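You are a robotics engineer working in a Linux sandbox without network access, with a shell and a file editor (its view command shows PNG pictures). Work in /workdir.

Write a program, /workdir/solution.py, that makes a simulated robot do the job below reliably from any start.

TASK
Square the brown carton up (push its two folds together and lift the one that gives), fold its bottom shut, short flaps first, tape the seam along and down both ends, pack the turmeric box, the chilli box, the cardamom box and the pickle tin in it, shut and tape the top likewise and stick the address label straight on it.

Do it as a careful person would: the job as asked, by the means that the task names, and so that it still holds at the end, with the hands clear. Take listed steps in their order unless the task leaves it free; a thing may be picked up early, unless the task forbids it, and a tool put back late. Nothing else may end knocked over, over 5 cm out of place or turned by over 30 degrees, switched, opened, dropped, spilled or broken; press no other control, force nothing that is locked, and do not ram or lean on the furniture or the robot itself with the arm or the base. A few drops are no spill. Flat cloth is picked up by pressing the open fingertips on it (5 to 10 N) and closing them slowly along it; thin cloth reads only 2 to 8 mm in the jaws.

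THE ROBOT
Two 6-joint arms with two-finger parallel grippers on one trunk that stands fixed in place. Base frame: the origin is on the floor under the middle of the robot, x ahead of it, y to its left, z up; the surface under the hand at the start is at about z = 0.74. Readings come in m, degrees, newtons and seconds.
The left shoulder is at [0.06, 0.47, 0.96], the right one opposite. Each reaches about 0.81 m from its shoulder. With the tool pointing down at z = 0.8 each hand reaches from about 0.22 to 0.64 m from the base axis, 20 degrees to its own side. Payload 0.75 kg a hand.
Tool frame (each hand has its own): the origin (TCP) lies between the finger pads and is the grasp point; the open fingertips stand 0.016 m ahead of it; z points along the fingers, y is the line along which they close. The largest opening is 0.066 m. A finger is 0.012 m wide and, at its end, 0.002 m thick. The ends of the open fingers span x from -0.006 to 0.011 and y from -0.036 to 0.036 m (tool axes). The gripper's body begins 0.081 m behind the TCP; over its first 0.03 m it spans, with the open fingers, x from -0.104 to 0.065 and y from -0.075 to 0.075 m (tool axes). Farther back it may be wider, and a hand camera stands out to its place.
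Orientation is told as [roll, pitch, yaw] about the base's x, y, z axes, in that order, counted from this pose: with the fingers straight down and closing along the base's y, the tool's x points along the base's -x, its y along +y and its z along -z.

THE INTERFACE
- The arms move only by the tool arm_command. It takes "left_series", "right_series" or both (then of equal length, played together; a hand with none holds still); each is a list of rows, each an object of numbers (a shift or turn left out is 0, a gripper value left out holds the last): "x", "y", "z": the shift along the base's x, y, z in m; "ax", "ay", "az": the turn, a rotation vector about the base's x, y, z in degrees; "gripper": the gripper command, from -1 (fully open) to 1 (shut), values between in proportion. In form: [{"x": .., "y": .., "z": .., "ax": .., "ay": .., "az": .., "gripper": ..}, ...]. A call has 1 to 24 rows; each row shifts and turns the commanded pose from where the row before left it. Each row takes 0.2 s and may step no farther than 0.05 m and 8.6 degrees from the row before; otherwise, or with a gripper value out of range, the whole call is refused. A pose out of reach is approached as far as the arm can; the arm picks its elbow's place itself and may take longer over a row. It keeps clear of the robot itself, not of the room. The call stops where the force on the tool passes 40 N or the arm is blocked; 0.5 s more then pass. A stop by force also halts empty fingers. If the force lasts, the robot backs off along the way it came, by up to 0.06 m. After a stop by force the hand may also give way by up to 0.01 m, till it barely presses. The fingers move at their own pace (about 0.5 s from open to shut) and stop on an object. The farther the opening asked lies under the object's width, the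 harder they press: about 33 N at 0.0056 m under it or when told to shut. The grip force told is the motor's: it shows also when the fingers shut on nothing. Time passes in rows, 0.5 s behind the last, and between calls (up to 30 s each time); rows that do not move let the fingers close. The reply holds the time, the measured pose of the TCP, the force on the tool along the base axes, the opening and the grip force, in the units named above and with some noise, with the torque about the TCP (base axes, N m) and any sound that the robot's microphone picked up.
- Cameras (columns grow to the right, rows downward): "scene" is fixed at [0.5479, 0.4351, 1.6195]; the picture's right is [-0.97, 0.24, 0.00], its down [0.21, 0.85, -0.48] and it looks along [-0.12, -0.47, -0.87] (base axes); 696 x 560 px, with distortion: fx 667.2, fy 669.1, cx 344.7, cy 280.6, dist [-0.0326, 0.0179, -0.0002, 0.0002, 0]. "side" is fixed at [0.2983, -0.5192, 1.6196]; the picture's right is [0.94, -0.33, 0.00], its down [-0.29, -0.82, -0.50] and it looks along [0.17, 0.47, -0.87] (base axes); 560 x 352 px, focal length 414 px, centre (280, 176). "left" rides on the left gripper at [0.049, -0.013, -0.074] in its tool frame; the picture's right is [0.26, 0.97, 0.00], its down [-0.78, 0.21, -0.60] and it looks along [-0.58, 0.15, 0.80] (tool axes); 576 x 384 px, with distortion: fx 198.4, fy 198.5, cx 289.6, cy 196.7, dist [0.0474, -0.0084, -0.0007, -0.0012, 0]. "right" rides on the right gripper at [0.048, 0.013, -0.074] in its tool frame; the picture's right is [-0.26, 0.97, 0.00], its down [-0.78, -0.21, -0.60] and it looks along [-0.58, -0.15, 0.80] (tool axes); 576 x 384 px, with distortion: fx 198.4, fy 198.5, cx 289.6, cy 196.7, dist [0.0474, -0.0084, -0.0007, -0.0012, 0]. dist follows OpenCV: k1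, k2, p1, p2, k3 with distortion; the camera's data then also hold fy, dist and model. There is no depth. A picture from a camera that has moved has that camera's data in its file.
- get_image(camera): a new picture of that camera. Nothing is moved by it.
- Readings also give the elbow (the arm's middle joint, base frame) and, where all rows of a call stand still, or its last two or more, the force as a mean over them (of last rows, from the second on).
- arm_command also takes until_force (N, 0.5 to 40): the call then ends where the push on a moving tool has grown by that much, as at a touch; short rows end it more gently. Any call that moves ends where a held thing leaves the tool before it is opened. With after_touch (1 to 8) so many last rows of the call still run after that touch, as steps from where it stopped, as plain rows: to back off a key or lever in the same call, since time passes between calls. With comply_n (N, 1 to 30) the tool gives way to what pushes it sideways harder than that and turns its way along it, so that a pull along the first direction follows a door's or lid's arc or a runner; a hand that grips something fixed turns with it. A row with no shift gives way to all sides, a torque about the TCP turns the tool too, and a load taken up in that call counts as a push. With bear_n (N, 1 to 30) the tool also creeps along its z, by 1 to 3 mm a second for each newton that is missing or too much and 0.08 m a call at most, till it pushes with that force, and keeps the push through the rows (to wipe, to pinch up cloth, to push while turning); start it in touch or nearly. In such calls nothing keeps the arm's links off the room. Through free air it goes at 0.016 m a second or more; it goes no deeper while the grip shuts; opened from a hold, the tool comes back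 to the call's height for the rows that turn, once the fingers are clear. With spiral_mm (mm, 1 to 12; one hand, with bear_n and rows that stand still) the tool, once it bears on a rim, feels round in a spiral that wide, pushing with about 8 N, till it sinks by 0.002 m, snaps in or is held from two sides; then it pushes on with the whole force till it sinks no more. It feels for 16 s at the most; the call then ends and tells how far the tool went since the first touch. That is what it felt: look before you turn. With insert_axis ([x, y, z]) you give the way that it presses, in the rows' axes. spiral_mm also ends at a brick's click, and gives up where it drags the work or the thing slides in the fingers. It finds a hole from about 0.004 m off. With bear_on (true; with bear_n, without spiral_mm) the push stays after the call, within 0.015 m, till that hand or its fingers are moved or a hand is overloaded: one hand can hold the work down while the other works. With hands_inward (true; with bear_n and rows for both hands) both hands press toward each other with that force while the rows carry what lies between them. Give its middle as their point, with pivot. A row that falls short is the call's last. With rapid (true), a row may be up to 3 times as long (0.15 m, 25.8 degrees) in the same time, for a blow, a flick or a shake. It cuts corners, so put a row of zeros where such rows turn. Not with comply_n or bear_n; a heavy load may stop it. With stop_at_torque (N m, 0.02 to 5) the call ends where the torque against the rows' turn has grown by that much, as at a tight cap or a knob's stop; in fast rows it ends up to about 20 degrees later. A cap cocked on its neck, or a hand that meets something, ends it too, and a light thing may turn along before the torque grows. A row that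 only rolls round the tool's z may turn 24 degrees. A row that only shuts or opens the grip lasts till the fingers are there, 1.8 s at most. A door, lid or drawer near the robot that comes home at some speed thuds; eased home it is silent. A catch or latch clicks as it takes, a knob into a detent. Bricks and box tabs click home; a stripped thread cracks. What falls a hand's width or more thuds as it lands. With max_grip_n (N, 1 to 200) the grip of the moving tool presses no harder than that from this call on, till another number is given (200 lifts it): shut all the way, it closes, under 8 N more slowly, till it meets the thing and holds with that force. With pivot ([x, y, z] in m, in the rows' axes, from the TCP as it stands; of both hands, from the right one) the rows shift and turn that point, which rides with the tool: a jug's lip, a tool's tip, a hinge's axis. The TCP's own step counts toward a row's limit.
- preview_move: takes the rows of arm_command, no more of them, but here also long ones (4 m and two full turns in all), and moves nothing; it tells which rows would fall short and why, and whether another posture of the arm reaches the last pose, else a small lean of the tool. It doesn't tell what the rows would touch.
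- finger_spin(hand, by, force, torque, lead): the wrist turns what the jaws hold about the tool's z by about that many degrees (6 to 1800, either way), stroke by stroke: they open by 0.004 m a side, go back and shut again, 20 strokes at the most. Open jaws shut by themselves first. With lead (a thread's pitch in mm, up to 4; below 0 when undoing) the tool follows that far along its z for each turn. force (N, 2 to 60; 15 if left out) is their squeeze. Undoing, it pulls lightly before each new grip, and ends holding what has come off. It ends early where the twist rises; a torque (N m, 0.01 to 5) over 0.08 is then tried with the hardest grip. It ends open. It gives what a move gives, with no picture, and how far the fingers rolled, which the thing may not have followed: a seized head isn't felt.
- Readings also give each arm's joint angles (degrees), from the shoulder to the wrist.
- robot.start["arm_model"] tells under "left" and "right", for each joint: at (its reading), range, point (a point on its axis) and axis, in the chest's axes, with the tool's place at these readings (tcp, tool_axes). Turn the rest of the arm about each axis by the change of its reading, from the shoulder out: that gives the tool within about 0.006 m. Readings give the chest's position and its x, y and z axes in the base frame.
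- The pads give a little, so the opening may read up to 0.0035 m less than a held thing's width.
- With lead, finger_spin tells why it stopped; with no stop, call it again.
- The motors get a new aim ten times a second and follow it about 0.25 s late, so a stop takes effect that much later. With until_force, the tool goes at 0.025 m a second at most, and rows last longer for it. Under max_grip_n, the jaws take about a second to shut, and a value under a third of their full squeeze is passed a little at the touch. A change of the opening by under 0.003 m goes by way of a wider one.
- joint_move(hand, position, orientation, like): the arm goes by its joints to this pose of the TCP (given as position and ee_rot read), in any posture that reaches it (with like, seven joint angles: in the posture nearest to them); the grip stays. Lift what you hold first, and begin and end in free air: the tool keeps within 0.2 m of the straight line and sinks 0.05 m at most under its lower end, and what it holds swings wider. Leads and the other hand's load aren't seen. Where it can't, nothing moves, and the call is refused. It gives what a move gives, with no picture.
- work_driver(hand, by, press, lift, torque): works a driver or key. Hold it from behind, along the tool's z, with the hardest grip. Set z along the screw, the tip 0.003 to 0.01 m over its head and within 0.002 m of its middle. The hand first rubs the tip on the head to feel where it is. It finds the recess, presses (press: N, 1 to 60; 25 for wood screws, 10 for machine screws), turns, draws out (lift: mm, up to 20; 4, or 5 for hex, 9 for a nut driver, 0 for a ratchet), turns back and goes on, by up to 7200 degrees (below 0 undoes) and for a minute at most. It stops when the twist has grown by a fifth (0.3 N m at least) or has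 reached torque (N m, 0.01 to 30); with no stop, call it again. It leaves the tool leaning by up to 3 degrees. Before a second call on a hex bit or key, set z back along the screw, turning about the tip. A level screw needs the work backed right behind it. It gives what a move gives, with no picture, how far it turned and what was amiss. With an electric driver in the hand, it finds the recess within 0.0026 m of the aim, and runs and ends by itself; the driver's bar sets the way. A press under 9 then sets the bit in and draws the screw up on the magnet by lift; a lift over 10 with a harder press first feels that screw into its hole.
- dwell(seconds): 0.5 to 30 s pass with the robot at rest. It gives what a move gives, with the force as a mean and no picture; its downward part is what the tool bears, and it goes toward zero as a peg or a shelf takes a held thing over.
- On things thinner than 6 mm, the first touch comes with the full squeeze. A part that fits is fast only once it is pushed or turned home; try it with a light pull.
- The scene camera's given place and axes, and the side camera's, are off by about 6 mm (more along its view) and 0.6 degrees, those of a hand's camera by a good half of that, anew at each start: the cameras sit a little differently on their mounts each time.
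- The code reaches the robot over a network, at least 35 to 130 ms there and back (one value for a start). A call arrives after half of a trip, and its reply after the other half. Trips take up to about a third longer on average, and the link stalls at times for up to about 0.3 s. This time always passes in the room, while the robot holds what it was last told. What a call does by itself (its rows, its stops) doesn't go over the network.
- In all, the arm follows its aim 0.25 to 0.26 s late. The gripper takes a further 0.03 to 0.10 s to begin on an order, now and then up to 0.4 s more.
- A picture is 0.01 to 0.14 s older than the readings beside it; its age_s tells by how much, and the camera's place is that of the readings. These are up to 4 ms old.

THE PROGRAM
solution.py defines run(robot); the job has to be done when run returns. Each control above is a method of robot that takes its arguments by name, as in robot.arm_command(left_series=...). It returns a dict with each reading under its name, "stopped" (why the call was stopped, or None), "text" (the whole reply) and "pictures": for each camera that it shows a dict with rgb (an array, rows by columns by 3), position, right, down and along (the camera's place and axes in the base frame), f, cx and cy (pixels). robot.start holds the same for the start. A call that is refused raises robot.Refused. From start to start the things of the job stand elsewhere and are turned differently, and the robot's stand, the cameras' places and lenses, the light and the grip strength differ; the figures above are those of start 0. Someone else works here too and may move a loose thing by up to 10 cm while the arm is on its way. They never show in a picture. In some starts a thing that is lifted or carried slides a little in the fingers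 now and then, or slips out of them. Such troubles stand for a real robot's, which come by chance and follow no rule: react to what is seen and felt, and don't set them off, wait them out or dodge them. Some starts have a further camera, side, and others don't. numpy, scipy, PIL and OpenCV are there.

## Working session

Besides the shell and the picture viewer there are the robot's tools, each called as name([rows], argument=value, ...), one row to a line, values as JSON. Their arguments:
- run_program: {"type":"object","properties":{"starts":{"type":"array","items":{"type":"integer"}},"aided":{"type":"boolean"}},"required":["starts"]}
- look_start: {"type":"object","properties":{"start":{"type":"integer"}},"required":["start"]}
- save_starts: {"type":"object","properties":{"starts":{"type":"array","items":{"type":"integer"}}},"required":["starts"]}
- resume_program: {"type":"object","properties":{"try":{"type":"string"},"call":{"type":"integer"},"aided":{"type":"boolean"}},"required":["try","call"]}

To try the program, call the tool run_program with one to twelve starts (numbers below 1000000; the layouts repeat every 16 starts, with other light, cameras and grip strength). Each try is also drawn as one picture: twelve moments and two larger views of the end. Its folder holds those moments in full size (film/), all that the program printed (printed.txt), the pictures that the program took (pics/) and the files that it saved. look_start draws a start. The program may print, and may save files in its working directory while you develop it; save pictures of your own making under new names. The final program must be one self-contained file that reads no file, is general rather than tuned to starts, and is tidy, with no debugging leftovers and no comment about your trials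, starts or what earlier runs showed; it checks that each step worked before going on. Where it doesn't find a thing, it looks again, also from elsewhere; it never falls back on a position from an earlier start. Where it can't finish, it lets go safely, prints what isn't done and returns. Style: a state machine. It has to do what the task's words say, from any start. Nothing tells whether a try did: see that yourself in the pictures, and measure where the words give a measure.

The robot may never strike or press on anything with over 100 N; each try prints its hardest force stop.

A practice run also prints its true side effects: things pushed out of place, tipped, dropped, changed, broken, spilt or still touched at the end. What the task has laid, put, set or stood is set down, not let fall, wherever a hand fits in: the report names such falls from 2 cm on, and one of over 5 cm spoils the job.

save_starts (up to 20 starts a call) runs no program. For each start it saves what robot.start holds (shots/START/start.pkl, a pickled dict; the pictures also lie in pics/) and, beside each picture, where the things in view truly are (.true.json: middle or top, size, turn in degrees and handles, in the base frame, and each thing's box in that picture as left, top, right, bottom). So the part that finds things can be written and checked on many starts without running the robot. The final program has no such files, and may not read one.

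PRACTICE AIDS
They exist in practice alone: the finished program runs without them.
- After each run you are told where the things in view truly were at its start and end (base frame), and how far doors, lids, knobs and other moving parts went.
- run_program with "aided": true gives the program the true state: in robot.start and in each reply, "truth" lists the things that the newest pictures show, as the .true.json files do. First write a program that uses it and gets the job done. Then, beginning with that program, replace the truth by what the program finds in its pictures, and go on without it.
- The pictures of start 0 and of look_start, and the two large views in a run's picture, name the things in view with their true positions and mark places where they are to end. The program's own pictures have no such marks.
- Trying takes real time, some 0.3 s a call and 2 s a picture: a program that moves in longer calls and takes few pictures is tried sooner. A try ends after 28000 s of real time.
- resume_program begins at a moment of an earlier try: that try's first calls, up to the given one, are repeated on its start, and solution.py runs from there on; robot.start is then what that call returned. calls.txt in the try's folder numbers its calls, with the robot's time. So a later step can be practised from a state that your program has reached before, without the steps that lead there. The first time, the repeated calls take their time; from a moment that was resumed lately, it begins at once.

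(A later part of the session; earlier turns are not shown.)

```bash
cd /workdir && cat src/10_geometry.py src/20_arms.py
```

```text
"""Square up a flat carton, tape its bottom, pack it, tape its top and label it.

Lengths are in metres and angles in degrees, in the robot's base frame.
"""
from collections import Counter, namedtuple
from dataclasses import dataclass, field, replace
from functools import lru_cache, partial
from itertools import product

import cv2
import numpy as np
from scipy.spatial.transform import Rotation

AHEAD, LEFT, UP = np.eye(3)
NONE = np.zeros(3)


class Trouble(Exception):
    """A step did not work."""


# ---------------------------------------------------------------- geometry

def sin(angle):
    return np.sin(np.radians(angle))


def cos(angle):
    return np.cos(np.radians(angle))


def vec(*values):
    return np.array(values, float)


def norm(v):
    return float(np.linalg.norm(v))


def unit(v):
    return np.asarray(v, float) / norm(v)


def heading(angle):
    return vec(cos(angle), sin(angle), 0)


def bearing(v):
    return float(np.degrees(np.arctan2(v[1], v[0])))


def wrap(angle, period=360):
    return (angle + period / 2) % period - period / 2


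def turn(rotvec):
    return cv2.Rodrigues(np.radians(np.asarray(rotvec, float)))[0]


def rotvec(matrix):
    return np.degrees(Rotation.from_matrix(matrix).as_rotvec())


def about_y(angle):
    c, s = cos(angle), sin(angle)
    return np.array([[c, 0, s], [0, 1, 0], [-s, 0, c]])


def about_z(angle):
    c, s = cos(angle), sin(angle)
    return np.array([[c, -s, 0], [s, c, 0], [0, 0, 1]])


def tool_axes(along, camera_side):
    """The tool pointing `along`, with its camera towards `camera_side`."""
    z = unit(along)
    x = unit(camera_side - z * (camera_side @ z))
    return np.column_stack([x, np.cross(z, x), z])


def leaning(towards, tilt):
    """The tool tilted from straight down `towards` a level direction, camera underneath."""
    return tool_axes(towards * sin(tilt) - UP * cos(tilt), -towards * cos(tilt) - UP * sin(tilt))


class Frame(namedtuple("Frame", "place axes")):
    def at(self, point):
        return self.place + self.axes @ point

    def carrying(self, other):
        return Frame(self.at(other.place), self.axes @ other.axes)


@lru_cache(maxsize=None)
def prism(sides):
    """The edges of the unit prism: their ends, and the outward normals of the two faces that meet there."""
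    faces = [heading(360 * k / sides) for k in range(sides)]
    corners = [heading(360 * (k + 0.5) / sides) / cos(180 / sides) for k in range(sides)]
    edges = [(corners[k - 1] + up, corners[k] + up, faces[k], up) for k in range(sides) for up in (UP, -UP)]
    return np.array(edges + [(corners[k - 1] - UP, corners[k - 1] + UP, faces[k - 1], faces[k]) for k in range(sides)])


class Box(namedtuple("Box", "middle axes half sides", defaults=(4,))):
    """A box, or with many sides a cylinder about its third axis."""

    def at(self, local):
        return self.middle + (local * self.half) @ self.axes.T

    def local(self, points):
        return (points - self.middle) @ self.axes / self.half

    def distance(self, points):
        beyond = np.abs((points - self.middle) @ self.axes)
        if self.sides > 4:
            beyond[..., :2] = np.linalg.norm(beyond[..., :2], axis=-1, keepdims=True) * vec(1, 0)
        beyond -= self.half
        return np.linalg.norm(np.maximum(beyond, 0), axis=-1) + np.minimum(beyond.max(axis=-1), 0)

    def hit(self, eye, points):
        """Whether the rays from the eye through the points meet the box."""
        start = self.local(eye)
        way = self.local(points) - start + 1e-12
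        near, far = np.sort([(-1 - start) / way, (1 - start) / way], axis=0)
        return np.maximum(near.max(axis=-1), 0) < far.min(axis=-1)

    def outline(self, eye, spacing):
        """Local places along the outline that the eye sees, and its directions there."""
        edges = prism(self.sides)
        facing = edges[:, 2:] @ self.local(eye) > 1
        starts, ends = np.moveaxis(edges[facing[:, 0] != facing[:, 1], :2], 1, 0)
        ways = self.at(ends) - self.at(starts)
        lengths = np.linalg.norm(ways, axis=1)
        run = np.arange(spacing / 2, lengths.sum(), spacing)
        edge = np.searchsorted(np.cumsum(lengths), run)
        left = (np.cumsum(lengths)[edge] - run) / lengths[edge]
        return ends[edge] + (starts - ends)[edge] * left[:, None], ways[edge] / lengths[edge, None]


def clearance(balls, boxes):
    """The least gap between balls (rows of x, y, z, radius) and boxes."""
    return min((float((box.distance(balls[:, :3]) - balls[:, 3]).min()) for box in boxes), default=1.0)


# ---------------------------------------------------------------- arms

WIDE = 0.066
FINGERTIP = vec(0.002, 0, 0.016)


class Goal(namedtuple("Goal", "place axes opening push", defaults=(None, None, None, NONE))):
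    """Where an arm's working point is to go and the force it is to exert there; what is left out stays as it is."""

    def shifted(self, shift):
        return self._replace(place=self.place + shift)

    def pushing(self, force):
        return self._replace(push=force)


class Arm:
    """Kinematics of one arm, and what it was last told.

    True joint angles are the readings plus `offset`. Moves are planned in true
    angles and sent as the poses that the robot would read there.
    """
    ELBOW, FOREARM, HAND = vec(0.05955, 0, 0.3), 0.3, 0.1997
    LOW = vec(-170, -99, 33, -169, -100, -169)
    HIGH = vec(170, 65, 165, 169, 121, 169)
    OFFSET_SPREAD = vec(1.3, 0.6, 0.6, 2.7, 2.7, 2.7)
    FRICTION = vec(0.15, 0.85, 0.45, 0.05, 0.15, 0.15)  # how far each joint trails its aim
    STIFFNESS = np.radians(vec(50, 250, 227, 78, 60, 12))  # N m per degree

    def __init__(self, name):
        self.name = name
        self.sign = 1 if name == "right" else -1
        self.shoulder = vec(0.06, -0.47 * self.sign, 0.96)
        self.offset = np.zeros(6)
        self.trailing = np.zeros(6)
        self.point, self.push = FINGERTIP, NONE
        self.reading = self.width = self.aim = self.told = None
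        self.hold(None)

    def hold(self, thing, weight=0.0, balls=()):
        """Note what the hand holds, with balls round it in tool axes."""
        self.held, self.weight, self.load = thing, weight, np.reshape(balls, (-1, 4))

    def chain(self, q):
        """Elbow, wrist, TCP and tool axes."""
        upper = about_z(self.sign * q[0]) @ about_y(q[1])
        fore = upper @ about_y(q[2])
        axes = fore @ about_z(self.sign * q[3]) @ about_y(q[4]) @ about_z(self.sign * q[5])
        elbow = self.shoulder + upper @ self.ELBOW
        wrist = elbow + fore[:, 2] * self.FOREARM
        return elbow, wrist, wrist + axes[:, 2] * self.HAND, axes

    def pose(self, q):
        _, _, tcp, axes = self.chain(q)
        return Goal(tcp + axes @ self.point, axes)

    def postures(self, goal):
        """The joint angles, within their limits, that reach the goal."""
        wrist = goal.place - goal.axes @ (self.point + UP * self.HAND) - self.shoulder
        upper = norm(self.ELBOW)
        crook = np.degrees(np.arctan2(self.ELBOW[0], self.ELBOW[2]))
        c = (wrist @ wrist - upper ** 2 - self.FOREARM ** 2) / (2 * upper * self.FOREARM)
        if abs(c) > 1:
            return []
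        bend = np.degrees(np.arccos(c))
        lift = np.degrees(np.arctan2(norm(wrist[:2]), wrist[2])
                          - np.arctan2(self.FOREARM * sin(bend), upper + self.FOREARM * c))
        m = (about_z(bearing(wrist)) @ about_y(lift + bend)).T @ goal.axes
        pitch = np.degrees(np.arccos(np.clip(m[2, 2], -1, 1)))
        found = [vec(self.sign * bearing(wrist), lift - crook, bend + crook, self.sign * bearing(s * m[:, 2]),
                     s * pitch, self.sign * bearing(s * vec(-m[2, 0], m[2, 1]))) for s in (1, -1)]
        return [q for q in found if np.all((q - self.offset > self.LOW) & (q - self.offset < self.HIGH))]

    def follow(self, q, goal):
        """The posture for a goal near the pose at q, or None."""
        found = [p for p in self.postures(goal) if np.abs(p - q).max() < 60]
        return found[0] if found else None

    def balls(self, q, opening):
        """Balls round the fingers, hand, load and forearm."""
        elbow, wrist, tcp, axes = self.chain(q)
        hand = np.vstack([hand_balls(opening), self.load])
        hand[:, :3] = tcp + hand[:, :3] @ axes.T
        return np.vstack([hand, np.c_[np.linspace(wrist, elbow, 7), np.full(7, 0.035)]])

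    def room_along(self, path, boxes, bend=18):
        """The least gap to the boxes at the path's goals, in the best posture; -1 where it is out of reach."""
        def room(q):
            gaps = []
            for goal in path:
                q = self.follow(q, goal)
                if q is None or abs(q[4]) < bend:
                    return -1
                gaps.append(clearance(self.balls(q, path[0].opening or WIDE), boxes))
            return min(gaps)
        return max(map(room, self.postures(path[0])), default=-1)

    def first_possible(self, paths):
        """The first of the paths that the arm can follow from where it is."""
        for path in paths:
            if plan_lines({self: path}, {self: self.aim}):
                return path
        raise Trouble("the %s arm does not reach" % self.name)

    def strain(self, q):
        """How far the joints yield to the push and to the load's weight."""
        def work(angles):
            _, _, tcp, axes = self.chain(angles)
            return (tcp + axes @ self.point) @ self.push + (tcp + axes @ self.point * 0.4)[2] * self.weight
        return np.degrees([work(q + d) - work(q - d) for d in np.eye(6) / 2]) / self.STIFFNESS

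    @property
    def goal(self):
        return self.pose(self.aim)._replace(push=self.push)

    @property
    def hand(self):
        return Frame(*self.chain(self.reading + self.offset)[2:])

    @property
    def now(self):
        return self.pose(self.reading + self.offset)

    def by(self, shift, opening=None):
        return Goal(self.goal.place + shift, None, opening)

    def back(self, distance, opening=None):
        return self.by(-self.goal.axes[:, 2] * distance, opening)

    def settle(self):
        """Take the readings as what the arm is being told; right only where it presses on nothing."""
        self.push = NONE
        self.told = self.chain(self.reading + self.FRICTION * self.trailing + self.strain(self.reading))[2:]

    def row(self, q, opening, push=NONE):
        """The row of arm_command that takes the arm on to the true angles q."""
        before = self.aim + self.strain(self.aim)
        self.aim, self.push = q, push
        q = q + self.strain(q)
        self.trailing = np.clip(self.trailing + (q - before) / 0.15, -1, 1)
        tcp, axes = self.chain(q - self.offset + self.FRICTION * self.trailing)[2:]
        shift, twist = tcp - self.told[0], rotvec(axes @ self.told[1].T)
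        shift *= 0.0499 / max(0.0499, norm(shift))
        twist *= 8.55 / max(8.55, norm(twist))
        self.told = self.told[0] + shift, turn(twist) @ self.told[1]
        row = dict(zip(("x", "y", "z", "ax", "ay", "az"), map(float, np.r_[shift, twist])))
        if opening is not None:
            row["gripper"] = float(np.clip(1 - 2 * opening / WIDE, -1, 1))
        return row


def hand_balls(opening):
    half = opening / 2
    side = [(x, half + r, z, r) for z, r, xs in ((0.012, 0.003, (-0.003, 0.008)), (-0.005, 0.004, (-0.008, 0.01)),
                                                 (-0.025, 0.007, (-0.011, 0.012)), (-0.05, 0.011, (-0.017, 0.017)))
            for x in xs] + [(0, 0.058, -0.095, 0.017), (0, 0.03, -0.095, 0.022)]
    middle = [(0.054, 0.013, -0.087, 0.012), (0.054, -0.013, -0.087, 0.012), (-0.081, 0, -0.105, 0.027),
              (-0.045, 0, -0.12, 0.02), (0, 0, -0.115, 0.033), (0, 0, -0.155, 0.033)]
    return np.array(side + [(x, -y, z, r) for x, y, z, r in side] + middle)


def between(start, end, part):
    return Goal(start.place + (end.place - start.place) * part,
                turn(rotvec(end.axes @ start.axes.T) * part) @ start.axes, end.opening,
                start.push + (end.push - start.push) * part)


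def completed(goal, before):
    if goal.place is None:
        goal = goal._replace(place=before.place, push=before.push)
    return goal._replace(axes=before.axes) if goal.axes is None else goal


def carried(goal, middle, *stages):
    """The goals of a hand on a thing that makes each (shift, turn about its middle) in turn."""
    path = [goal]
    for shift, twist in stages:
        count = int(norm(twist) / 6) + 1
        part = turn(twist / count)
        for _ in range(count):
            place, axes, _, push = path[-1]
            path.append(Goal(middle + part @ (place - middle) + shift / count, part @ axes, None, part @ push))
            middle = middle + shift / count
    return path[1:]


def plan_lines(paths, starts, step=0.035):
    """Rows of {arm: (angles, opening)} along straight lines through the goals, the arms in step.

    Gives None where a line leaves the arm's reach.
    """
    rows, q, pushes = [], dict(starts), {arm: arm.push for arm in paths}
    for k in range(max(map(len, paths.values()))):
        legs = {}
        for arm, path in paths.items():
            start = arm.pose(q[arm])._replace(push=pushes[arm])
            legs[arm] = start, completed(path[k] if k < len(path) else Goal(), start)
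            pushes[arm] = legs[arm][1].push
        count = 1.0
        for arm, (start, end) in legs.items():
            length, angle = norm(end.place - start.place), norm(rotvec(end.axes @ start.axes.T))
            count = max(count, length / step, angle / 7, (length + np.radians(angle) * norm(arm.point)) / 0.04,
                        norm(end.push - start.push) / 3)
        done, stride = 0.0, 1 / np.ceil(count)
        while done < 1 - 1e-6:
            for share in (1, 1 / 2, 1 / 4, 1 / 8, 1 / 16):
                part = min(1.0, done + stride * share)
                new = {arm: arm.follow(q[arm], between(*legs[arm], part)) for arm in paths}
                if all(p is not None and np.abs(p - q[arm]).max() < 12 for arm, p in new.items()):
                    break
            else:
                return None
            done, q = part, new
            rows.append({arm: (q[arm], *between(*legs[arm], part)[2:]) for arm in paths})
    return rows


def plan_swing(arm, postures):
    """Joint angles, row by row, straight from each posture to the next."""
    rows = []
    for start, end in zip(postures, postures[1:]):
        poses = [arm.chain(q)[2:] for q in np.linspace(start, end, 9)]
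        pace = max(max(norm(b[0] - a[0]) / 0.042, norm(rotvec(b[1] @ a[1].T)) / 7.5) for a, b in zip(poses, poses[1:]))
        rows += list(np.linspace(start, end, int(max(8 * pace, np.abs(end - start).max() / 11)) + 2)[1:])
    return rows


class Body:
    """Both arms, moved through the robot's controls."""
    REST = vec(5, -35, 105, 0, 80, 0)

    def __init__(self, robot, obstacles):
        self.robot = robot
        self.obstacles = obstacles
        self.left, self.right = self.arms = Arm("left"), Arm("right")
        self.take(robot.start)
        for arm in self.arms:
            self.start_afresh(arm)

    def take(self, reply):
        for arm in self.arms:
            arm.reading = np.delete(np.asarray(reply[arm.name + "_joint angles"], float), 2)
            arm.width = reply[arm.name + "_gripper_width"]
        self.time = reply["t"]

    @staticmethod
    def start_afresh(arm):
        arm.settle()
        arm.aim = arm.reading + arm.offset

    def play(self, rows, **options):
        """Send planned rows; tells whether they ran to their end."""
        for first in range(0, len(rows), 24):
            part, began = rows[first:first + 24], self.time
            series = {arm.name + "_series": [arm.row(*row[arm]) for row in part] for arm in part[0]}
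            reply = self.robot.arm_command(**series, **options)
            self.take(reply)
            if reply["stopped"] or self.time - began < 0.2 * len(part):
                for arm in part[0]:
                    self.start_afresh(arm)
                return False
        return True

    def move(self, left=None, right=None, step=0.035, may_stop=False, **options):
        """Go along straight lines through a goal, or a list of goals, for either hand."""
        paths = {arm: [path] if isinstance(path, Goal) else path
                 for arm, path in zip(self.arms, (left, right)) if path is not None}
        rows = plan_lines(paths, {arm: arm.aim for arm in paths}, step)
        if rows is None:
            raise Trouble("a move leads out of reach")
        ended = self.play(rows, **options)
        if not ended and not may_stop:
            raise Trouble("a move was stopped")
        return ended

    def move_one(self, arm, path, **options):
        return self.move(**{arm.name: path}, **options)

    def correct(self, *arms):
        """In free air, take out what the hands have come to rest beside their goals."""
        for _ in range(2):
            off = [arm for arm in arms if norm(arm.now.place - arm.goal.place) > 0.0025]
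            for arm in arms:
                arm.settle()
            if not off:
                return
            goals = {arm.name: arm.goal for arm in off}
            for arm in off:
                self.start_afresh(arm)
            self.move(**goals)

    def room(self, arm, q, opening):
        """How near the arm in this posture comes to things or to the other arm."""
        other = self.right if arm is self.left else self.left
        mine, theirs = arm.balls(q, opening), other.balls(other.aim, other.width)
        gaps = np.linalg.norm(mine[:, None, :3] - theirs[:, :3], axis=2) - mine[:, 3:] - theirs[:, 3]
        return min(clearance(mine, self.obstacles()), float(gaps.min()) - 0.015)

    def free_way(self, arm, end, opening):
        """Joint angles, row by row, of the shortest way to a posture that keeps clear, if need be back and up first."""
        def ways_out(q):
            place, axes = arm.pose(q)[:2]
            inwards, back = unit((arm.shoulder - place) * vec(1, 1, 0)), -axes[:, 2] * 0.06

            def moved(shift):
                near = (arm.follow(q, Goal(place + shift + inwards * nearer, axes)) for nearer in (0, 0.05, 0.1))
                return next((p for p in near if p is not None), q + vec(0, -110 * shift[2], 0, 0, 0, 0))
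            return [[q], [q, moved(back)]] + [way for up in (0.06, 0.13, 0.22) for way in
                                              ([q, moved(UP * up)], [q, moved(back), moved(back + UP * up)])]

        @lru_cache(maxsize=None)
        def room_between(*ends):
            return min(self.room(arm, q, opening) for q in plan_swing(arm, np.array(ends)))
        ways = [out + middle + home[::-1] for out, middle, home in product(ways_out(arm.aim), ([], [self.REST]), ways_out(end))]
        needed, best = min(0.03, self.room(arm, arm.aim, opening), self.room(arm, end, opening)) - 0.003, (-1, None)
        for way in sorted(ways, key=lambda postures: np.linalg.norm(np.diff(postures, axis=0), axis=1).sum()):
            room = min(room_between(tuple(a), tuple(b)) for a, b in zip(way, way[1:]))
            if room > best[0] + 0.001:
                best = room, way
            if room >= needed:
                break
        if best[0] < min(needed - 0.002, 0.005):
            raise Trouble("no free way for the %s arm" % arm.name)
        return plan_swing(arm, best[1])

    def swing(self, arm, end, opening=None):
        """Go through free air to a posture."""
        way = self.free_way(arm, end, max(arm.width, opening or 0))
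        bent = np.array([abs(q[4] - arm.offset[4]) > 14 for q in way])
        for rows in np.split(way, np.flatnonzero(np.diff(bent)) + 1):
            if abs(rows[0][4] - arm.offset[4]) <= 14:
                self.by_joints(arm, rows[-1])
            elif not self.play([{arm: (q, opening)} for q in rows]):
                raise Trouble("the %s arm was stopped on its way" % arm.name)
        arm.settle()

    def swing_both(self, *ends):
        """Take both arms at once, in an upward bow, to postures high over the table and each on its own side."""
        count = max(len(plan_swing(arm, [arm.aim, end])) for arm, end in zip(self.arms, ends))
        bow = vec(0, -min(count * 0.6, 12), 0, 0, 0, 0)
        rows = [{arm: (arm.aim + (end - arm.aim) * part + bow * sin(180 * part), WIDE)
                 for arm, end in zip(self.arms, ends)} for part in np.linspace(0, 1, int(count * 1.2) + 2)[1:]]
        if not self.play(rows + rows[-1:]):
            raise Trouble("an arm was stopped on its way")

    def by_joints(self, arm, q):
        """Go straight to a posture by the joints, as the wrist must where it is nearly stretched."""
        tcp, axes = arm.chain(q - arm.offset)[2:]
        told = Rotation.from_matrix(axes @ np.diag([-1.0, 1, -1])).as_euler("xyz", degrees=True)
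        self.take(self.robot.joint_move(hand=arm.name, position=tcp.tolist(), orientation=told.tolist(),
                                        like=np.insert(q - arm.offset, 2, 0).tolist()))
        arm.aim, arm.told = q, (tcp, axes)

    def choose(self, arm, paths, touching, fitting=np.any):
        """The first path, with its starting posture, that keeps the wrist bent and meets nothing but `touching`.

        Failing that, the one that comes nearest to it; None if none can be followed.
        """
        best, boxes = None, self.obstacles(touching, "table")
        for path in paths:
            for q in sorted(filter(fitting, arm.postures(path[0])), key=lambda p: np.abs(p - arm.aim).sum()):
                postures = [row[arm][0] for row in plan_lines({arm: path}, {arm: q}) or ()]
                room = min((clearance(arm.balls(p, path[0].opening or arm.width), boxes) for p in postures), default=-1)
                if room > -0.016:
                    lack = max(18 - min(abs(p[4]) for p in postures), 0) + max(0.004 - room, 0) * 3000
                    if not lack:
                        return path, q
                    if best is None or lack < best[0] - 1:
                        best = lack, path, q
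        return best and best[1:]

    def approach(self, arm, paths, touching="carton", fitting=np.any):
        """Go through free air to the start of the best of these paths, and give that path."""
        chosen = self.choose(arm, paths, touching, fitting)
        if not chosen:
            raise Trouble("the %s arm has no way to the %s" % (arm.name, touching))
        path, q = chosen
        self.swing(arm, q, path[0].opening)
        self.correct(arm)
        return path

    def rest(self, *arms):
        for arm in arms:
            if np.abs(arm.aim - self.REST).max() > 10:
                self.swing(arm, self.REST)
```

```bash
cd /workdir && cat src/30_things.py src/50_bench.py
```

```text
# ---------------------------------------------------------------- things

TABLE = 0.74
Table = namedtuple("Table", "height near left")  # with the x of its near edge and the y of its left one


@dataclass
class Thing:
    """Something on the table. Its `solids` are coloured shapes to know it by, the most telling one first."""
    x: float
    y: float
    yaw: float
    table: float

    YAWS = range(-48, 49, 12)  # to try in a search
    AREA = (0.24, 0.74), (-0.25, 0.55)  # to search in
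    SPREAD = (0.02, 0.02, 15)  # of its values, from one look to the next

    @property
    def values(self):
        return vec(self.x, self.y, self.yaw)

    def with_values(self, values):
        return replace(self, x=values[0], y=values[1], yaw=values[2])

    @property
    def foot(self):
        return vec(self.x, self.y, self.table)

    def become(self, other):
        """Take on what was seen; gives how far that moves it."""
        moved = norm(other.foot - self.foot) + abs(np.radians(other.yaw - self.yaw)) * self.patch()[1].half.max()
        vars(self).update(vars(other))
        return moved

    def forms(self):
        """What it may look like after a mishap."""
        return [self]

    def patch(self):
        """The colour and the rough shape to search for."""
        return self.solids()[0]

    def boxes(self):
        """What the arms have to keep clear of."""
        return [box for _, box in self.solids()]


class Flat(Thing):
    """The flat carton, from the middle of the fold that lies on the table; `yaw` points to its top flaps."""
    AREA = (0.24, 0.76), (-0.72, 0.3)
    LONG, SHORT, HALF_HEIGHT = 0.24, 0.17, 0.1365
    corner = 2.0  # how far its outer folds are open

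    @property
    def along(self):
        return heading(self.yaw + 90)

    def at(self, along, ahead, up):
        return self.foot + UP * up + self.along * along + heading(self.yaw) * ahead

    def forms(self):
        place = self.x, self.y, 0, self.table
        return [Flat(*place), Carton(*place)] + [Tube(*place, corner) for corner in (15, 35, 55, 75, 90)]

    def patch(self):
        overhang, half = self.SHORT * cos(self.corner), self.SHORT / 2 * sin(self.corner) + 0.004
        return "card", Box(self.at((self.LONG - overhang) / 2, 0, half), about_z(self.yaw),
                           vec(self.HALF_HEIGHT, (self.LONG + overhang) / 2, half))

    def solids(self):
        """Each wall, and the strip that its two flaps make."""
        side, ahead = self.SHORT * (UP * sin(self.corner) - self.along * cos(self.corner)), heading(self.yaw)
        folds = [self.at(0, 0, 0.004), self.at(self.LONG, 0, 0.004)]
        folds, found = folds + [fold + side for fold in folds[::-1]], []
        for start, end, half in zip(folds, folds[1:] + folds, (0.0515, 0.0475) * 2):
            axes = np.column_stack([ahead, unit(end - start), np.cross(ahead, unit(end - start))])
            wall = Box((start + end) / 2 - axes[:, 2] * 0.002, axes, vec(half, norm(end - start) / 2, Carton.BOARD / 2))
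            found += [("card", wall), ("card", wall._replace(half=wall.half + vec(Carton.FLAP, -Carton.BOARD, 0)))]
        return found


@dataclass
class Tube(Flat):
    """The opened carton, lying on a long wall."""
    corner: float = 90.0

    SPREAD = Thing.SPREAD + (10,)

    @property
    def values(self):
        return vec(self.x, self.y, self.yaw, self.corner)

    def with_values(self, values):
        return replace(super().with_values(values), corner=values[3])


@dataclass
class Carton(Thing):
    """The standing carton.

    `along` runs down the seam to the end on the robot's left, `across` to the
    far side; `rim` is the height of the upper short flaps' folds.
    """
    upright: bool = False  # on its shut bottom, not on its open top flaps
    corner: float = 90.0  # the angle in the near left corner
    flaps: np.ndarray = field(default_factory=lambda: np.zeros(4))  # how far left, right, near and far are folded in

    LENGTH, WIDTH, DEPTH, FLAP, BOARD = 0.244, 0.174, 0.094, 0.085, 0.0035
    STEP = 0.004  # the long flaps fold this much beyond the short ones
    YAWS, AREA, SPREAD = range(-80, 100, 20), Flat.AREA, Thing.SPREAD + (6, 8, 8, 8, 8)

    @property
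    def values(self):
        return vec(self.x, self.y, self.yaw, self.corner, *self.flaps)

    def with_values(self, values):
        return replace(super().with_values(values), corner=values[3], flaps=np.array(values[4:]))

    @property
    def rim(self):
        return self.table + self.DEPTH + self.STEP + (self.BOARD / 2 if self.upright else self.FLAP)

    @property
    def along(self):
        return heading(self.yaw + 90)

    @property
    def across(self):
        return heading(self.yaw)

    def at(self, along, across, up):
        return vec(self.x, self.y, self.rim + up) + self.along * along + heading(self.yaw + self.corner - 90) * across

    def forms(self):
        if not self.upright and self.flaps.max() < 20:
            return [self] + Flat(self.x, self.y, 0, self.table).forms()
        return [self] + [replace(self, flaps=vec(*flaps)) for flaps in
                         ((45, 55, 0, 0), (45, 90, 0, 0), (45, 90, 35, 0), (80, 90, 35, 35), (90, 90, 90, 90))]

    def patch(self):
        half = (self.rim - self.table) / 2
        return "card", Box(self.foot + UP * half, about_z(self.yaw), vec(self.WIDTH / 2, self.LENGTH / 2, half))

    def solids(self):
        """The floor, the four walls, down to the table, and the four upper flaps."""
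        walls, flaps = [Box(self.foot + UP * self.BOARD, about_z(self.yaw), vec(0.085, 0.118, self.BOARD / 2))], []
        ends = heading(self.yaw + self.corner)
        for middle, outwards, width, angle in zip(
                (self.at(self.LENGTH / 2, 0, 0), self.at(-self.LENGTH / 2, 0, 0),
                 self.at(0, -self.WIDTH / 2, self.STEP), self.at(0, self.WIDTH / 2, self.STEP)),
                (ends, -ends, -self.across, self.across), (self.WIDTH, self.WIDTH, self.LENGTH, self.LENGTH),
                self.flaps):
            axes, height = about_z(bearing(outwards)), middle[2] - self.table
            walls.append(Box(middle - UP * height / 2, axes, vec(self.BOARD, width, height) / 2))
            axes = axes @ about_y(-angle)
            flaps.append(Box(middle + axes[:, 2] * self.FLAP / 2, axes,
                             vec(self.BOARD, width - 3 * self.BOARD, self.FLAP) / 2))
        return [("card", panel) for panel in walls + flaps]


class Gun(Thing):
    """The tape gun, from its handle. Its axes run to the nose, to the roll's side, and along the roller."""
    YAWS, AREA = range(-45, 61, 15), ((0.3, 0.85), (-0.85, -0.25))
    ROLLER, GRIP, WEIGHT = vec(0.2355, -0.0325, 0), vec(0.048, 0, -0.007), 4.0
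    PARTS = (("red", (0.132, 0.0263, 0.025), (0.0373, 0.0373, 0.001), 24),
             ("red", (0.0076, 0, 0), (0.0647, 0.0098, 0.0147), 4),
             ("tape", (0.132, 0.0263, 0), (0.0528, 0.0528, 0.0248), 24),
             ("tape", ROLLER, (0.012, 0.012, 0.0248), 12))
    BALLS = np.array([(-0.05, 0, 0, 0.025), (0, 0, 0, 0.025), (0.132, 0.0275, 0, 0.056), (0.225, -0.025, 0, 0.028)])

    @property
    def frame(self):
        return Frame(self.foot + UP * 0.029, about_z(self.yaw))

    @classmethod
    def in_jaws(cls, values):
        """Its frame in tool axes, where it has slid and turned by these values since it was gripped."""
        axes = turn(values[3:]) @ np.diag([1.0, -1, -1])
        return Frame(values[:3] - axes @ cls.GRIP, axes)

    def solids(self, frame=None):
        frame = frame or self.frame
        return [(kind, Box(frame.at(middle), frame.axes, vec(*half), sides)) for kind, middle, half, sides in self.PARTS]

    def boxes(self):
        nose = Box(self.frame.at((0.17, -0.012, 0)), self.frame.axes, vec(0.08, 0.033, 0.029))
        return [box for _, box in self.solids()[1:3]] + [nose]


GOODS = {"turmeric box": ("yellow", (0.09, 0.05, 0.034)), "chilli box": ("red", (0.09, 0.05, 0.034)),
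         "cardamom box": ("green", (0.075, 0.045, 0.03)), "pickle tin": ("tin", (0.056, 0.056, 0.042))}

# How a good is gripped: tilted along it, tilted across it, rolled about the fingers, and how far behind its middle.
Hold = namedtuple("Hold", "tilt aside roll behind", defaults=(0, 0, 0.0))


@dataclass
class Good(Thing):
    """A thing to be packed; the jaws take it across its second size."""
    name: str
    lie: tuple = (0, 1, 2)  # which of its sizes run along it, across it and up

    YAWS, ROUNDING = range(0, 180, 15), 0.00045
    LIES = (0, 1, 2), (0, 2, 1), (1, 2, 0)

    @property
    def size(self):
        return np.take(GOODS[self.name][1], self.lie)

    @property
    def round(self):
        return self.size[0] == self.size[1]

    @property
    def grip_height(self):
        return max(0.025, self.size[2] - 0.025)

    def forms(self):
        return [replace(self, lie=lie) for lie in self.LIES]

    def solids(self):
        kind, size = GOODS[self.name]
        axes = about_z(0 if self.round else self.yaw) @ np.eye(3)[list(self.lie)]
        return [(kind, Box(self.foot + UP * self.size[2] / 2, axes, vec(*size) / 2 - self.ROUNDING,
                           24 if kind == "tin" else 4))]

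    def balls(self):
        middle = self.foot + UP * self.size[2] / 2
        reach = heading(self.yaw) * (self.size[0] - self.size[1] * 0.9) / 2
        return np.array([(*(middle + reach * k), self.size[1] * 0.55) for k in (-1, 0, 1)])

    def turns(self):
        """The same good under each yaw that it looks the same in."""
        return [replace(self, yaw=self.yaw + a) for a in range(0, 360, 30 if self.round else 180)]

    def grasp(self, hold, lift=0.0, opening=None):
        towards = heading(self.yaw)
        axes = turn(towards * hold.aside) @ leaning(towards, hold.tilt) @ about_z(hold.roll)
        tcp = self.foot + UP * (self.grip_height + lift) - towards * hold.behind
        return Goal(tcp + axes @ FINGERTIP, axes, opening)


class Feeder(Thing):
    """The label feeder, from the label's middle; `yaw` points away from the label's free end."""
    LABEL, HEIGHT = vec(0.115, 0.077, 0.0002), 0.0755
    AREA = (0.4, 0.82), (-0.25, 0.55)

    def solids(self):
        return [("paper", Box(self.foot + UP * self.HEIGHT, about_z(self.yaw), self.LABEL / 2))]

    def boxes(self):
        axes = about_z(self.yaw)
        return super().boxes() + [Box(self.foot + axes @ vec(0.026, 0, self.HEIGHT / 2), axes,
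                                      vec(0.118, 0.12, self.HEIGHT) / 2)]


# ---------------------------------------------------------------- the bench

class Bench:
    """The robot, what it knows of the things before it, and how it keeps that up to date."""
    # Pairs of postures, left and right, that look at the table with the joints turned far apart.
    TOUR = np.array([((70, -13, 142, -86, 29, -69), (34, -1, 122, 37, 33, 46)),
                     ((75, 13, 116, -65, 50, -76), (-41, -31, 162, 71, 49, 138)),
                     ((76, 22, 102, -65, 45, -83), (-64, 10, 143, 57, 89, 89)),
                     ((7, 19, 106, 63, 62, -137), (-49, 17, 126, 60, 91, 84)),
                     ((39, 47, 46, 2, 91, -32), (66, -1, 126, -51, 56, -7)),
                     ((61, 11, 99, -2, 32, 13), (65, -4, 123, -48, 44, -105)),
                     ((-4, 21, 115, 77, 71, 100), (30, 31, 65, -8, 91, -79)),
                     ((-6, 22, 96, 66, 86, 80), (-20, 24, 93, 45, 92, -85))], float)

    def __init__(self, robot):
        self.body = Body(robot, self.obstacles)
        self.left, self.right = self.arms = self.body.arms
        self.eyes = Eyes(self.body)
        self.table = Table(TABLE, 0.2, 0.6)
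        self.things = {}

    @property
    def carton(self):
        return self.things["carton"]

    @property
    def goods(self):
        """Those that lie on the table."""
        return [thing for name, thing in self.things.items() if name in GOODS]

    def obstacles(self, *but):
        """Boxes round the robot's platform, the table and the things on it."""
        boxes = [Box(vec(0, 0, 0.6), np.eye(3), vec(0.17, 0.7, 0.23))]
        if "table" not in but:
            boxes.append(Box(vec(0.8, 0, self.table.height - 0.1), np.eye(3), vec(0.6, 1.2, 0.1)))
        return boxes + [box for name, thing in self.things.items() if name not in but for box in thing.boxes()]

    def tour(self):
        """Views from all round; the hands have to be empty and high."""
        rest = Body.REST, Body.REST
        self.body.swing_both(*rest)
        views = self.eyes.look(*self.arms)
        for postures in self.TOUR:
            self.body.swing_both(*postures)
            views += self.eyes.look(*self.arms, fixed=False)
        self.body.swing_both(*rest)
        return views + self.eyes.look()

    def survey(self):
        """Find all things and, by the flat carton and them, the true places of the hands and cameras."""
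        eyes, views = self.eyes, self.tour()
        eyes.balance(views, eyes.grid(((0.34, 0.6), (-0.7, 0.35)), TABLE))
        things, _ = eyes.calibrate(eyes.guesses(Flat(0, 0, 0, TABLE), views)[:1], views, (0.06, 0.04, 0.02, 0.01, 0.005))
        nowhere = 0, 0, 0, things[0].table
        wanted = {"feeder": Feeder(*nowhere), "gun": Gun(*nowhere), **{name: Good(*nowhere, name) for name in GOODS}}
        missing = []
        for name, thing in wanted.items():
            thing, found = eyes.search(thing, views, [box for other in things for box in other.boxes()])
            things.append(thing)
            missing += [] if found.sure else [name]
        things, _ = eyes.calibrate(things, views, (0.006, 0.004, 0.003))
        for arm in self.arms:
            self.body.start_afresh(arm)
        missing += [] if eyes.refine(things[0], views, (0.003,))[1].support > 0.8 else ["carton"]
        if missing:
            raise Trouble("the %s was not found" % missing[-1])
        self.things = dict(zip(["carton", *wanted], things))
        self.table = eyes.find_table(things, views)

    def update(self, name, views):
        """Find a thing anew in the views; gives how far it has moved, or None if they do not show it."""
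        thing = self.things[name]
        seen, found = self.eyes.search(thing, views, self.obstacles(name, "table", "carton") if name in GOODS else ())
        return thing.become(seen) if found.sure else None

    def see(self, name, *arms):
        """Look for a thing from these hands and the fixed cameras; gives how far it has moved."""
        views = self.eyes.look(*(arms or self.arms))
        moved = self.update(name, views)
        if moved is None:
            raise Trouble("the %s is not in sight" % name)
        return moved

    def look_round(self):
        """Find all things anew with the hands at rest, and from all round those that do not show from there."""
        views = self.eyes.look(*self.arms)
        lost = [name for name in self.things if self.update(name, views) is None]
        views = self.tour() if lost else views
        for name in lost:
            seen, found = max((self.eyes.search(form, views) for form in self.things[name].forms()),
                              key=lambda pair: pair[1].merit)
            if not found.sure:
                raise Trouble("the %s was not found" % name)
            self.things[name] = seen

    def reach(self, name, plans, **options):
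        """Take hands to the start of the best path that their plans offer for a thing, following it if it has moved."""
        for _ in range(3):
            paths = {arm: self.body.approach(arm, plan(), name, **options) for arm, plan in plans.items()}
            moved = self.see(name, *(() if name == "carton" else plans))
            if moved < 0.0015:
                return paths
            if moved < 0.015:
                return {arm: self.body.approach(arm, plan(), name, **options) for arm, plan in plans.items()}
        raise Trouble("the %s does not stay in place" % name)

    def reach_one(self, name, arm, plan, **options):
        return self.reach(name, {arm: plan}, **options)[arm]

    def reach_both(self, plan):
        """As `reach`, for both hands at the carton; gives pairs of goals."""
        return list(zip(*self.reach("carton", {arm: partial(plan, arm) for arm in self.arms}).values()))

    def move_both(self, pairs, **options):
        self.body.move(*map(list, zip(*pairs)), **options)
```

```bash
cd /workdir && sed -n 1,330p src/60_job.py
```

```text
# ---------------------------------------------------------------- the goods

class GoodsWork(Bench):
    """Picking the goods up and putting them down."""
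    HOLDS = [Hold(tilt, aside, roll) for tilt in (0, 20, 38) for aside in (0, -12, 12, -22, 22) for roll in (0, 180)]

    @staticmethod
    def way_down(good, hold):
        """From where the hand's camera sees a good, over it, to the grip."""
        grip = good.grasp(hold)
        return [good.grasp(hold, 0.035, WIDE).shifted(-grip.axes[:, 2] * 0.035), good.grasp(hold, 0.035), grip]

    def room_at(self, arm, good, hold):
        return arm.room_along(self.way_down(good, hold)[::2], self.obstacles(good.name, "table"))

    def lift_good(self, arm, turned, hold):
        """Pick up a good, turned as given, where it is seen to lie; False if it no longer lies about there."""
        body, good = self.body, self.things[turned.name]
        good.become(turned)
        body.approach(arm, [self.way_down(good, hold)], good.name)
        if self.see(good.name, arm) > 0.012:
            return False
        _, above, grip = self.way_down(good, hold)
        body.move_one(arm, above, step=0.015)
        body.correct(arm)
        body.move_one(arm, grip, step=0.008)
        body.move_one(arm, Goal(opening=0))
        if abs(arm.width - good.size[1]) > 0.007:
            raise Trouble("the %s is not in the jaws" % good.name)
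        hand = arm.hand
        arm.hold(self.things.pop(good.name), 1.2, np.c_[(good.balls()[:, :3] - hand.place) @ hand.axes, np.full(3, 0.022)])
        self.grip = hold
        body.move_one(arm, good.grasp(hold, 0.065), step=0.02)
        return True

    def put_down(self, arm, spot):
        body = self.body
        body.approach(arm, [[spot.grasp(self.grip, 0.05), spot.grasp(self.grip)]], spot.name)
        body.move_one(arm, spot.grasp(self.grip, -0.002), step=0.012)
        arm.hold(None)
        self.things[spot.name] = spot
        body.move_one(arm, Goal(opening=WIDE))
        body.move_one(arm, spot.grasp(self.grip, 0.065), step=0.02)

    def free_spots(self, good):
        """Places on the table for a good, each with the room round it."""
        boxes, table = self.obstacles(good.name, "table"), self.table
        for x in np.arange(table.near + 0.05, 0.57, 0.02):
            for y in np.arange(table.left - 0.045, -0.06, -0.02):
                for yaw in [good.yaw] + [bearing(vec(x, y, 0) - arm.shoulder) for arm in self.arms]:
                    spot = replace(good, x=x, y=y, yaw=yaw)
                    room = clearance(spot.balls(), boxes)
                    if room > 0.016:
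                        yield room, spot

    def grips(self, arm, good):
        """The ways to take a good, each with its room; best first."""
        found = [(min(self.room_at(arm, turned, hold), 0.015) - (hold.tilt + 3 * abs(hold.aside)) / 1e4, turned, hold)
                 for turned in good.turns() for hold in self.HOLDS if not (good.round and hold.aside)]
        return sorted((grip for grip in found if grip[0] > -0.014), key=lambda grip: -grip[0])[:10]

    def relocate(self, good, spots):
        """Take a good to the first of the spots that a hand can take it to; False if there is none."""
        for arm, other in (self.arms, self.arms[::-1]):
            for _, turned, hold in self.grips(arm, good):
                ends = (end for spot in spots for end in sorted(spot.turns(), key=lambda s: abs(wrap(s.yaw - turned.yaw)))[:2])
                end = next((end for end in ends if self.room_at(arm, end, hold) > 0.008), None)
                if end:
                    self.body.rest(other)
                    if self.lift_good(arm, turned, hold):
                        self.put_down(arm, end)
                    return True
        return False

    def packing_grip(self, good, hold):
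        """The good, turned as the right hand best takes it for packing; None where it cannot."""
        room, turned = max(((min(self.room_at(self.right, turned, hold), 0.02) - abs(wrap(turned.yaw - 65)) / 1e5, turned)
                            for turned in good.turns()), key=lambda grip: grip[0])
        return turned if room > 0.006 else None

    def hand_over(self, goods, hold):
        """Put one of the goods where the right hand can take it."""
        handy = vec(self.carton.x - 0.03, 0.03, self.table.height)
        for good in goods:
            spots = sorted(self.free_spots(good), key=lambda pair: norm(pair[1].foot - handy) - min(pair[0], 0.05))
            if self.relocate(good, [spot for _, spot in spots[:150] if self.room_at(self.right, spot, hold) > 0.014]):
                return True
        return False

    def put_inside(self, along, side):
        """Set the good in the right hand on the carton's floor, beside its near or far wall."""
        body, arm, c, good = self.body, self.right, self.carton, self.right.held

        def inside(short, out, lift):
            axes = turn(-c.along * 24 * side) @ leaning(c.along, self.grip.tilt)
            return Goal(c.at(along - short, out * side, good.grip_height + 0.008 - c.DEPTH + lift) + axes @ FINGERTIP, axes)
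        self.reach_one("carton", arm, lambda: [[inside(0.015, 0.029, 0.2), inside(0.015, 0.029, 0)]])
        body.move(right=inside(0.015, 0.029, 0.13), step=0.025)
        body.correct(arm)
        body.move(right=[inside(0.015, 0.029, 0.055), inside(0.015, 0.038, 0.04), inside(0.015, 0.038, 0.01),
                         inside(0, 0.038, 0.006), inside(0, 0.038, 0)], step=0.01)
        if arm.width < 0.02:
            raise Trouble("the %s has slipped out" % good.name)
        if arm.now.place[2] > arm.goal.place[2] + 0.02:
            raise Trouble("the %s does not go down" % good.name)
        arm.hold(None)
        body.move(right=Goal(opening=min(good.size[1] + 0.012, WIDE)))
        body.move(right=[inside(0.008, 0.034, 0.04), inside(0.012, 0.034, 0.2)], step=0.02)


# ---------------------------------------------------------------- the carton

class CartonWork(Bench):
    """Moving, squaring, folding and turning the carton."""

    @property
    def work_place(self):
        """Where the carton is shut and taped: well on the table and in reach of both hands."""
        return Carton(np.clip(self.table.near + 0.115, 0.41, 0.46), -0.19, 27, self.table.height)

    @staticmethod
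    def at_fold(flat, arm, along, up, tilt):
        return Goal(flat.at(along, -0.01, up), leaning(arm.sign * flat.along, tilt), 0.05)

    def squaring_way(self, flat, arm, beyond=0.0):
        """Where a hand goes while it opens the flat carton."""
        left = (0.256, 0.04, 18), (0.256, 0.002, 18), (0.234 - beyond, 0.002, 18), (0.24, 0.01, 36), (0.244, 0.017, 54)
        right = (-0.186, 0.04, 22), (-0.186, 0.004, 22), (-0.128, 0.055, 17), (-0.09, 0.15, 10), (0.07, 0.17, 22)
        return [self.at_fold(flat, arm, *step) for step in (left if arm is self.left else right)]

    def goods_keep_out(self, site):
        """Balls round the left hand, and boxes round the carton, while it is opened at a site and stood up."""
        hand = [self.left.balls(q, 0.05) for goal in self.squaring_way(site, self.left)[1::3]
                for q in self.left.postures(goal)[:1]]
        swept = [site.with_values(values).patch()[1] for values in np.linspace(self.carton.values, site.values, 4)[1:]]
        standing = Box(self.work_place.foot, np.eye(3), vec(0.11, 0.19, 0.3))
        return np.vstack(hand), ([] if site is self.carton else swept) + [standing]

    @staticmethod
    def in_the_way(good, keep_out, margin):
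        balls, boxes = keep_out
        return min(clearance(balls, good.boxes()), clearance(good.balls(), boxes)) < margin

    def suits(self, site, margin):
        """Whether the carton can be opened at a site once the goods are out of the way."""
        fixed = self.obstacles("carton", "table", *GOODS)
        rim = np.array([(*site.at(along, ahead, 0.02), 0) for along in np.linspace(-0.17, 0.24, 15) for ahead in (0, 0.1365)])
        return (min(site.at(along, 0, 0)[0] for along in (-0.17, 0.24)) > self.table.near + 0.04 + margin
                and abs(site.yaw) < 22 and clearance(rim, fixed) > 0.008 + margin
                and all(arm.room_along(self.squaring_way(site, arm, 1.5 * margin), fixed) > margin / 2
                        for arm in self.arms))

    def squaring_site(self):
        """The site for opening the carton that takes the least dragging and clearing, and the goods in its way."""
        flat, best = self.carton, None
        moves = [vec(x / 50, y / 50, 0) for x in range(-8, 4) for y in range(-7, 9)]
        for effort, move in sorted(((norm(m) + 0.03 * m.any(), m) for m in moves), key=lambda pair: pair[0]):
            site, margin = (flat.with_values(flat.values + move), 0.01) if effort else (flat, 0)
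            if (best is None or effort < best[0]) and self.suits(site, margin):
                keep_out = self.goods_keep_out(site)
                goods = [good for good in self.goods if self.in_the_way(good, keep_out, 0.005 + margin)]
                if best is None or effort + 0.05 * len(goods) < best[0]:
                    best = effort + 0.05 * len(goods), site, goods
        if not best:
            raise Trouble("there is no room to open the carton")
        return best[1:]

    def drag_flat(self, site):
        """Press the open fingertips on the middle of the flat carton and slide it to a site."""
        flat = self.carton

        def plan():
            middle = flat.at(0.03, 0, 0.014)
            shift = site.at(0.03, 0, 0.014) - middle
            for tilt in (0, 15, 28):
                on = Goal(middle, leaning(heading(bearing(middle - self.right.shoulder)), tilt), WIDE)
                sliding = on.pushing(unit(shift) * 4 - UP * 12)
                yield [on.shifted(UP * 0.05), on, on.pushing(-UP * 12), sliding, sliding.shifted(shift),
                       on.shifted(shift), on.shifted(shift + UP * 0.06)]
        self.body.move(right=self.reach_one("carton", self.right, plan)[1:], step=0.008)
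        flat.become(site)
        self.see("carton")

    def open_flat(self):
        """Push the folds together till the carton buckles, and lift the right one."""
        body, flat = self.body, self.carton
        left, right = (partial(self.at_fold, flat, arm) for arm in self.arms)

        def span():
            return norm(self.left.now.place - self.right.now.place)
        self.reach_both(lambda arm: [self.squaring_way(flat, arm)])
        body.move([left(0.256, 0.002, 18), left(0.244, 0.002, 18)], right(-0.186, 0.004, 22), step=0.008)
        body.move(right=right(-0.148, 0.006, 22), step=0.004)
        shut = span()
        body.move(left(0.236, 0.017, 52), right(-0.128, 0.055, 17), step=0.003)
        for more in (0.006, 0.014, 0.022):
            body.move(left(0.238 - more / 2, 0.018, 54 + more * 200), right(-0.128 + more, 0.075, 25), step=0.004)
            if shut - span() > 0.007:
                break
        else:
            body.move([left(0.244, 0.004, 18), left(0.256, 0.004, 18)],
                      [right(-0.16, 0.006, 22), right(-0.186, 0.006, 22)], step=0.006)
            raise Trouble("the carton did not open")

    def at_folds(self, corner, lift, gap=0.0):
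        """Both hands at the folds of the carton opened so far; past square its left fold rises."""
        flat, tipped = self.carton, max(corner - 90, 0)
        along = flat.LONG * (1 - cos(tipped)) - flat.SHORT * cos(corner - tipped) - 0.005 - gap
        return (self.at_fold(flat, self.left, flat.LONG + 0.003 + gap, lift + flat.LONG * sin(tipped), 53),
                self.at_fold(flat, self.right, along, lift / 2 - 0.004 + flat.SHORT * sin(corner - tipped), 10 + tipped / 4))

    def bend_square(self, start):
        """Bend the carton as far past square as it goes, so that it stays open, and let it spring back."""
        flat = self.carton
        self.move_both([self.at_folds(corner, 0.018) for corner in np.linspace(start, 139, 9)], step=0.01)
        self.move_both([self.at_folds(corner, 0.005) for corner in (120, 105, 90, 75)] + [self.at_folds(60, 0.005, 0.02)],
                       step=0.012)
        self.things["carton"] = Tube(flat.x, flat.y, flat.yaw, flat.table, 68)
        self.body.move(self.left.by(UP * 0.05), self.right.by(UP * 0.05))
        self.see("carton")

    @staticmethod
    def at_end(arm, middle, along, tilt, roll, gap=0.0):
        """A hand that presses both fingertips on its end of the carton, or stands off from it by a gap."""
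        inwards = arm.sign * along
        return Goal(middle - inwards * (Carton.LENGTH / 2 + 0.002 + gap), leaning(inwards, tilt) @ about_z(arm.sign * roll),
                    0.06, NONE if gap else inwards * 4.5)

    def carry_carton(self, plan, new):
        """Follow a plan that closes in on the carton, carries it till it stands as `new` does, and lets it go."""
        pairs = self.reach_both(plan)
        self.move_both(pairs[1:3], step=0.006)
        self.move_both(pairs[3:-2], step=0.012)
        self.things["carton"] = new
        self.move_both(pairs[-2:], step=0.006)
        self.body.move(self.left.back(0.03), self.right.back(0.03))
        self.see("carton")

    def stand_up(self):
        """Press the opened carton square between level hands, and stand it on its top flaps."""
        tube, new = self.carton, self.work_place

        def plan(arm):
            goal = partial(self.at_end, arm)
            first = tube.at(tube.LONG / 2, 0, 0.123 + arm.sign * 0.005)
            last = new.foot + new.across * (0.034 + arm.sign * 0.005) + UP * tube.HALF_HEIGHT
            high = new.foot + vec(0.01, 0, 0.21)
            overhang = max(arm.sign * tube.SHORT * cos(tube.corner), 0)
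            for roll in (-90, 90):
                rolling = carried(goal(high + UP * arm.sign * 0.005, LEFT, 90, roll), high, (NONE, LEFT * 90))
                yield ([goal(first, tube.along, 90, roll, gap) for gap in (0.025 + overhang, 1e-4, 0)]
                       + [goal(first + UP * 0.04, tube.along, 90, roll)] + rolling
                       + [goal(last + UP * up, new.along, 75, roll + 90, gap) for up, gap in ((0.03, 0), (0, 0), (0, 0.02))])
        self.carry_carton(plan, new)

    def shift_carton(self, place):
        """Take the carton by its ends, square it, and put it at the given place."""
        c = self.carton

        def plan(arm):
            goal, first = partial(self.at_end, arm), c.at(0, 0, -0.03)
            last, facing = first + place.foot - c.foot, heading(c.yaw + c.corner)
            first = first + (facing - c.along) * arm.sign * c.LENGTH / 2
            for tilt in (65, 50, 80, 40):
                yield [step.pushing(step.push * (1.4 if c.upright else 0.6)) for step in
                       [goal(first + UP * up, facing, tilt, 0, gap) for up, gap in ((0, 0.03), (0, 1e-4), (0, 0), (0.01, 0))]
                       + [goal(last + UP * up, place.along, tilt, 0, gap) for up, gap in ((0.01, 0), (0, 0), (0, 0.025))]]
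        self.carry_carton(plan, replace(c, x=place.x, y=place.y, yaw=place.yaw, corner=90))

    def fold_short_flaps(self):
        """Fold both in; the left hand stays on its flap, and the right one creases its own so that it stays down."""
        body, c = self.body, self.carton

        def arc(arm, angle):
            return Goal(c.at(-arm.sign * (0.123 - 0.06 * sin(angle)), 0, 0.006 * sin(angle) + 0.06 * cos(angle)),
                        leaning(arm.sign * c.along, 63 - 13 * arm.sign), 0.06)
        self.move_both(self.reach_both(lambda arm: [[arc(arm, a) for a in (-20, 0, 20, 45, 65, 82)]])[1:], step=0.01)
        c.flaps[:2] = 94, max(c.flaps[1], 52)
        on = Goal(c.at(0.08, 0.04, 0.01))
        body.move(left=[Goal(c.at(0.1, 0, 0.05)), Goal(c.at(0.1, 0.04, 0.05), None, 0.035), Goal(c.at(0.082, 0.04, 0.025)),
                        on, on.pushing(-UP * 7)], step=0.012)
        body.move(right=[arc(self.right, 112), Goal(c.at(-0.07, 0, 0.04)), Goal(c.at(-0.11, 0, 0.09))], step=0.015)
        creasing = self.reach_one("carton", self.right, lambda: [[
            Goal(c.at(-0.12, 0.015, 0.06), leaning(c.across, 15), WIDE),
            Goal(c.at(-0.118, 0.015, 0)), Goal(c.at(-0.12, 0.015, -0.03))]])
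        body.move(right=creasing[1:], step=0.01)
        body.move(right=Goal(opening=0))
        creased = self.right.width < 0.012
        c.flaps[1] = 91
        body.move(right=Goal(opening=WIDE))
        body.move(right=[Goal(c.at(-0.118, 0.015, 0.03)), Goal(c.at(-0.15, 0, 0.09))])
        if not creased:
            raise Trouble("the right short flap is not creased")

    def crease_long_flap(self, arm):
        """The right hand takes the near flap by its right end, the left the far flap by its left end, and folds it."""
        body, c, flap = self.body, self.carton, 2 if arm is self.right else 3

        def grip(side, angle, out=0.06, opening=None):
            spoke = UP * cos(angle) + arm.sign * c.across * sin(angle)
            return Goal(c.at(-arm.sign * 0.088, -arm.sign * c.WIDTH / 2, c.STEP) + spoke * out,
                        tool_axes(arm.sign * c.along, side * spoke), opening)
        folding = self.reach_one("carton", arm, lambda: [
            [grip(side, c.flaps[flap], 0.12, 0.04)] + [grip(side, a) for a in np.linspace(c.flaps[flap], 72, 13)]
            for side in (-1, 1)])[1:]
        body.move_one(arm, folding[0], step=0.015)
        body.move_one(arm, Goal(opening=0))
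        if not 0.001 < arm.width < 0.006:
            raise Trouble("the long flap is not in the jaws")
        body.move_one(arm, folding[1:])
        c.flaps[flap] = 70
        return [goal for goal in folding[::-1] if abs(goal.axes[2, 0]) < cos(35)]

    def fold_long_flaps(self):
        """Fold both in, till the left hand holds them down, a finger on each."""
        body, c = self.body, self.carton
        self.crease_long_flap(self.right)
        body.move(left=[self.left.by(UP * 0.025), Goal(c.at(0.16, 0.04, 0.06))], step=0.02)
        body.move(left=self.crease_long_flap(self.left))
        body.move(left=Goal(opening=0.025))
        body.move(left=self.left.back(0.06))
        c.flaps[[0, 3]] = 88, 36
        arc = [Goal(c.at(0.08, 0.055 - 0.056 * sin(a), 0.006 + 0.056 * cos(a)), leaning(-c.along, 42), WIDE)
               for a in (25, 40, 55, 72)]
        body.approach(self.left, [[arc[0].shifted(UP * 0.05)] + arc])
        body.move(left=arc, step=0.008)
        body.move(right=Goal(opening=0.012))
        body.move(right=self.right.by(-c.along * 0.045), step=0.012)
        body.move(left=Goal(c.at(0.08, 0, -0.012)), step=0.008)
        c.flaps[:] = 89, 91, 85, 85
```

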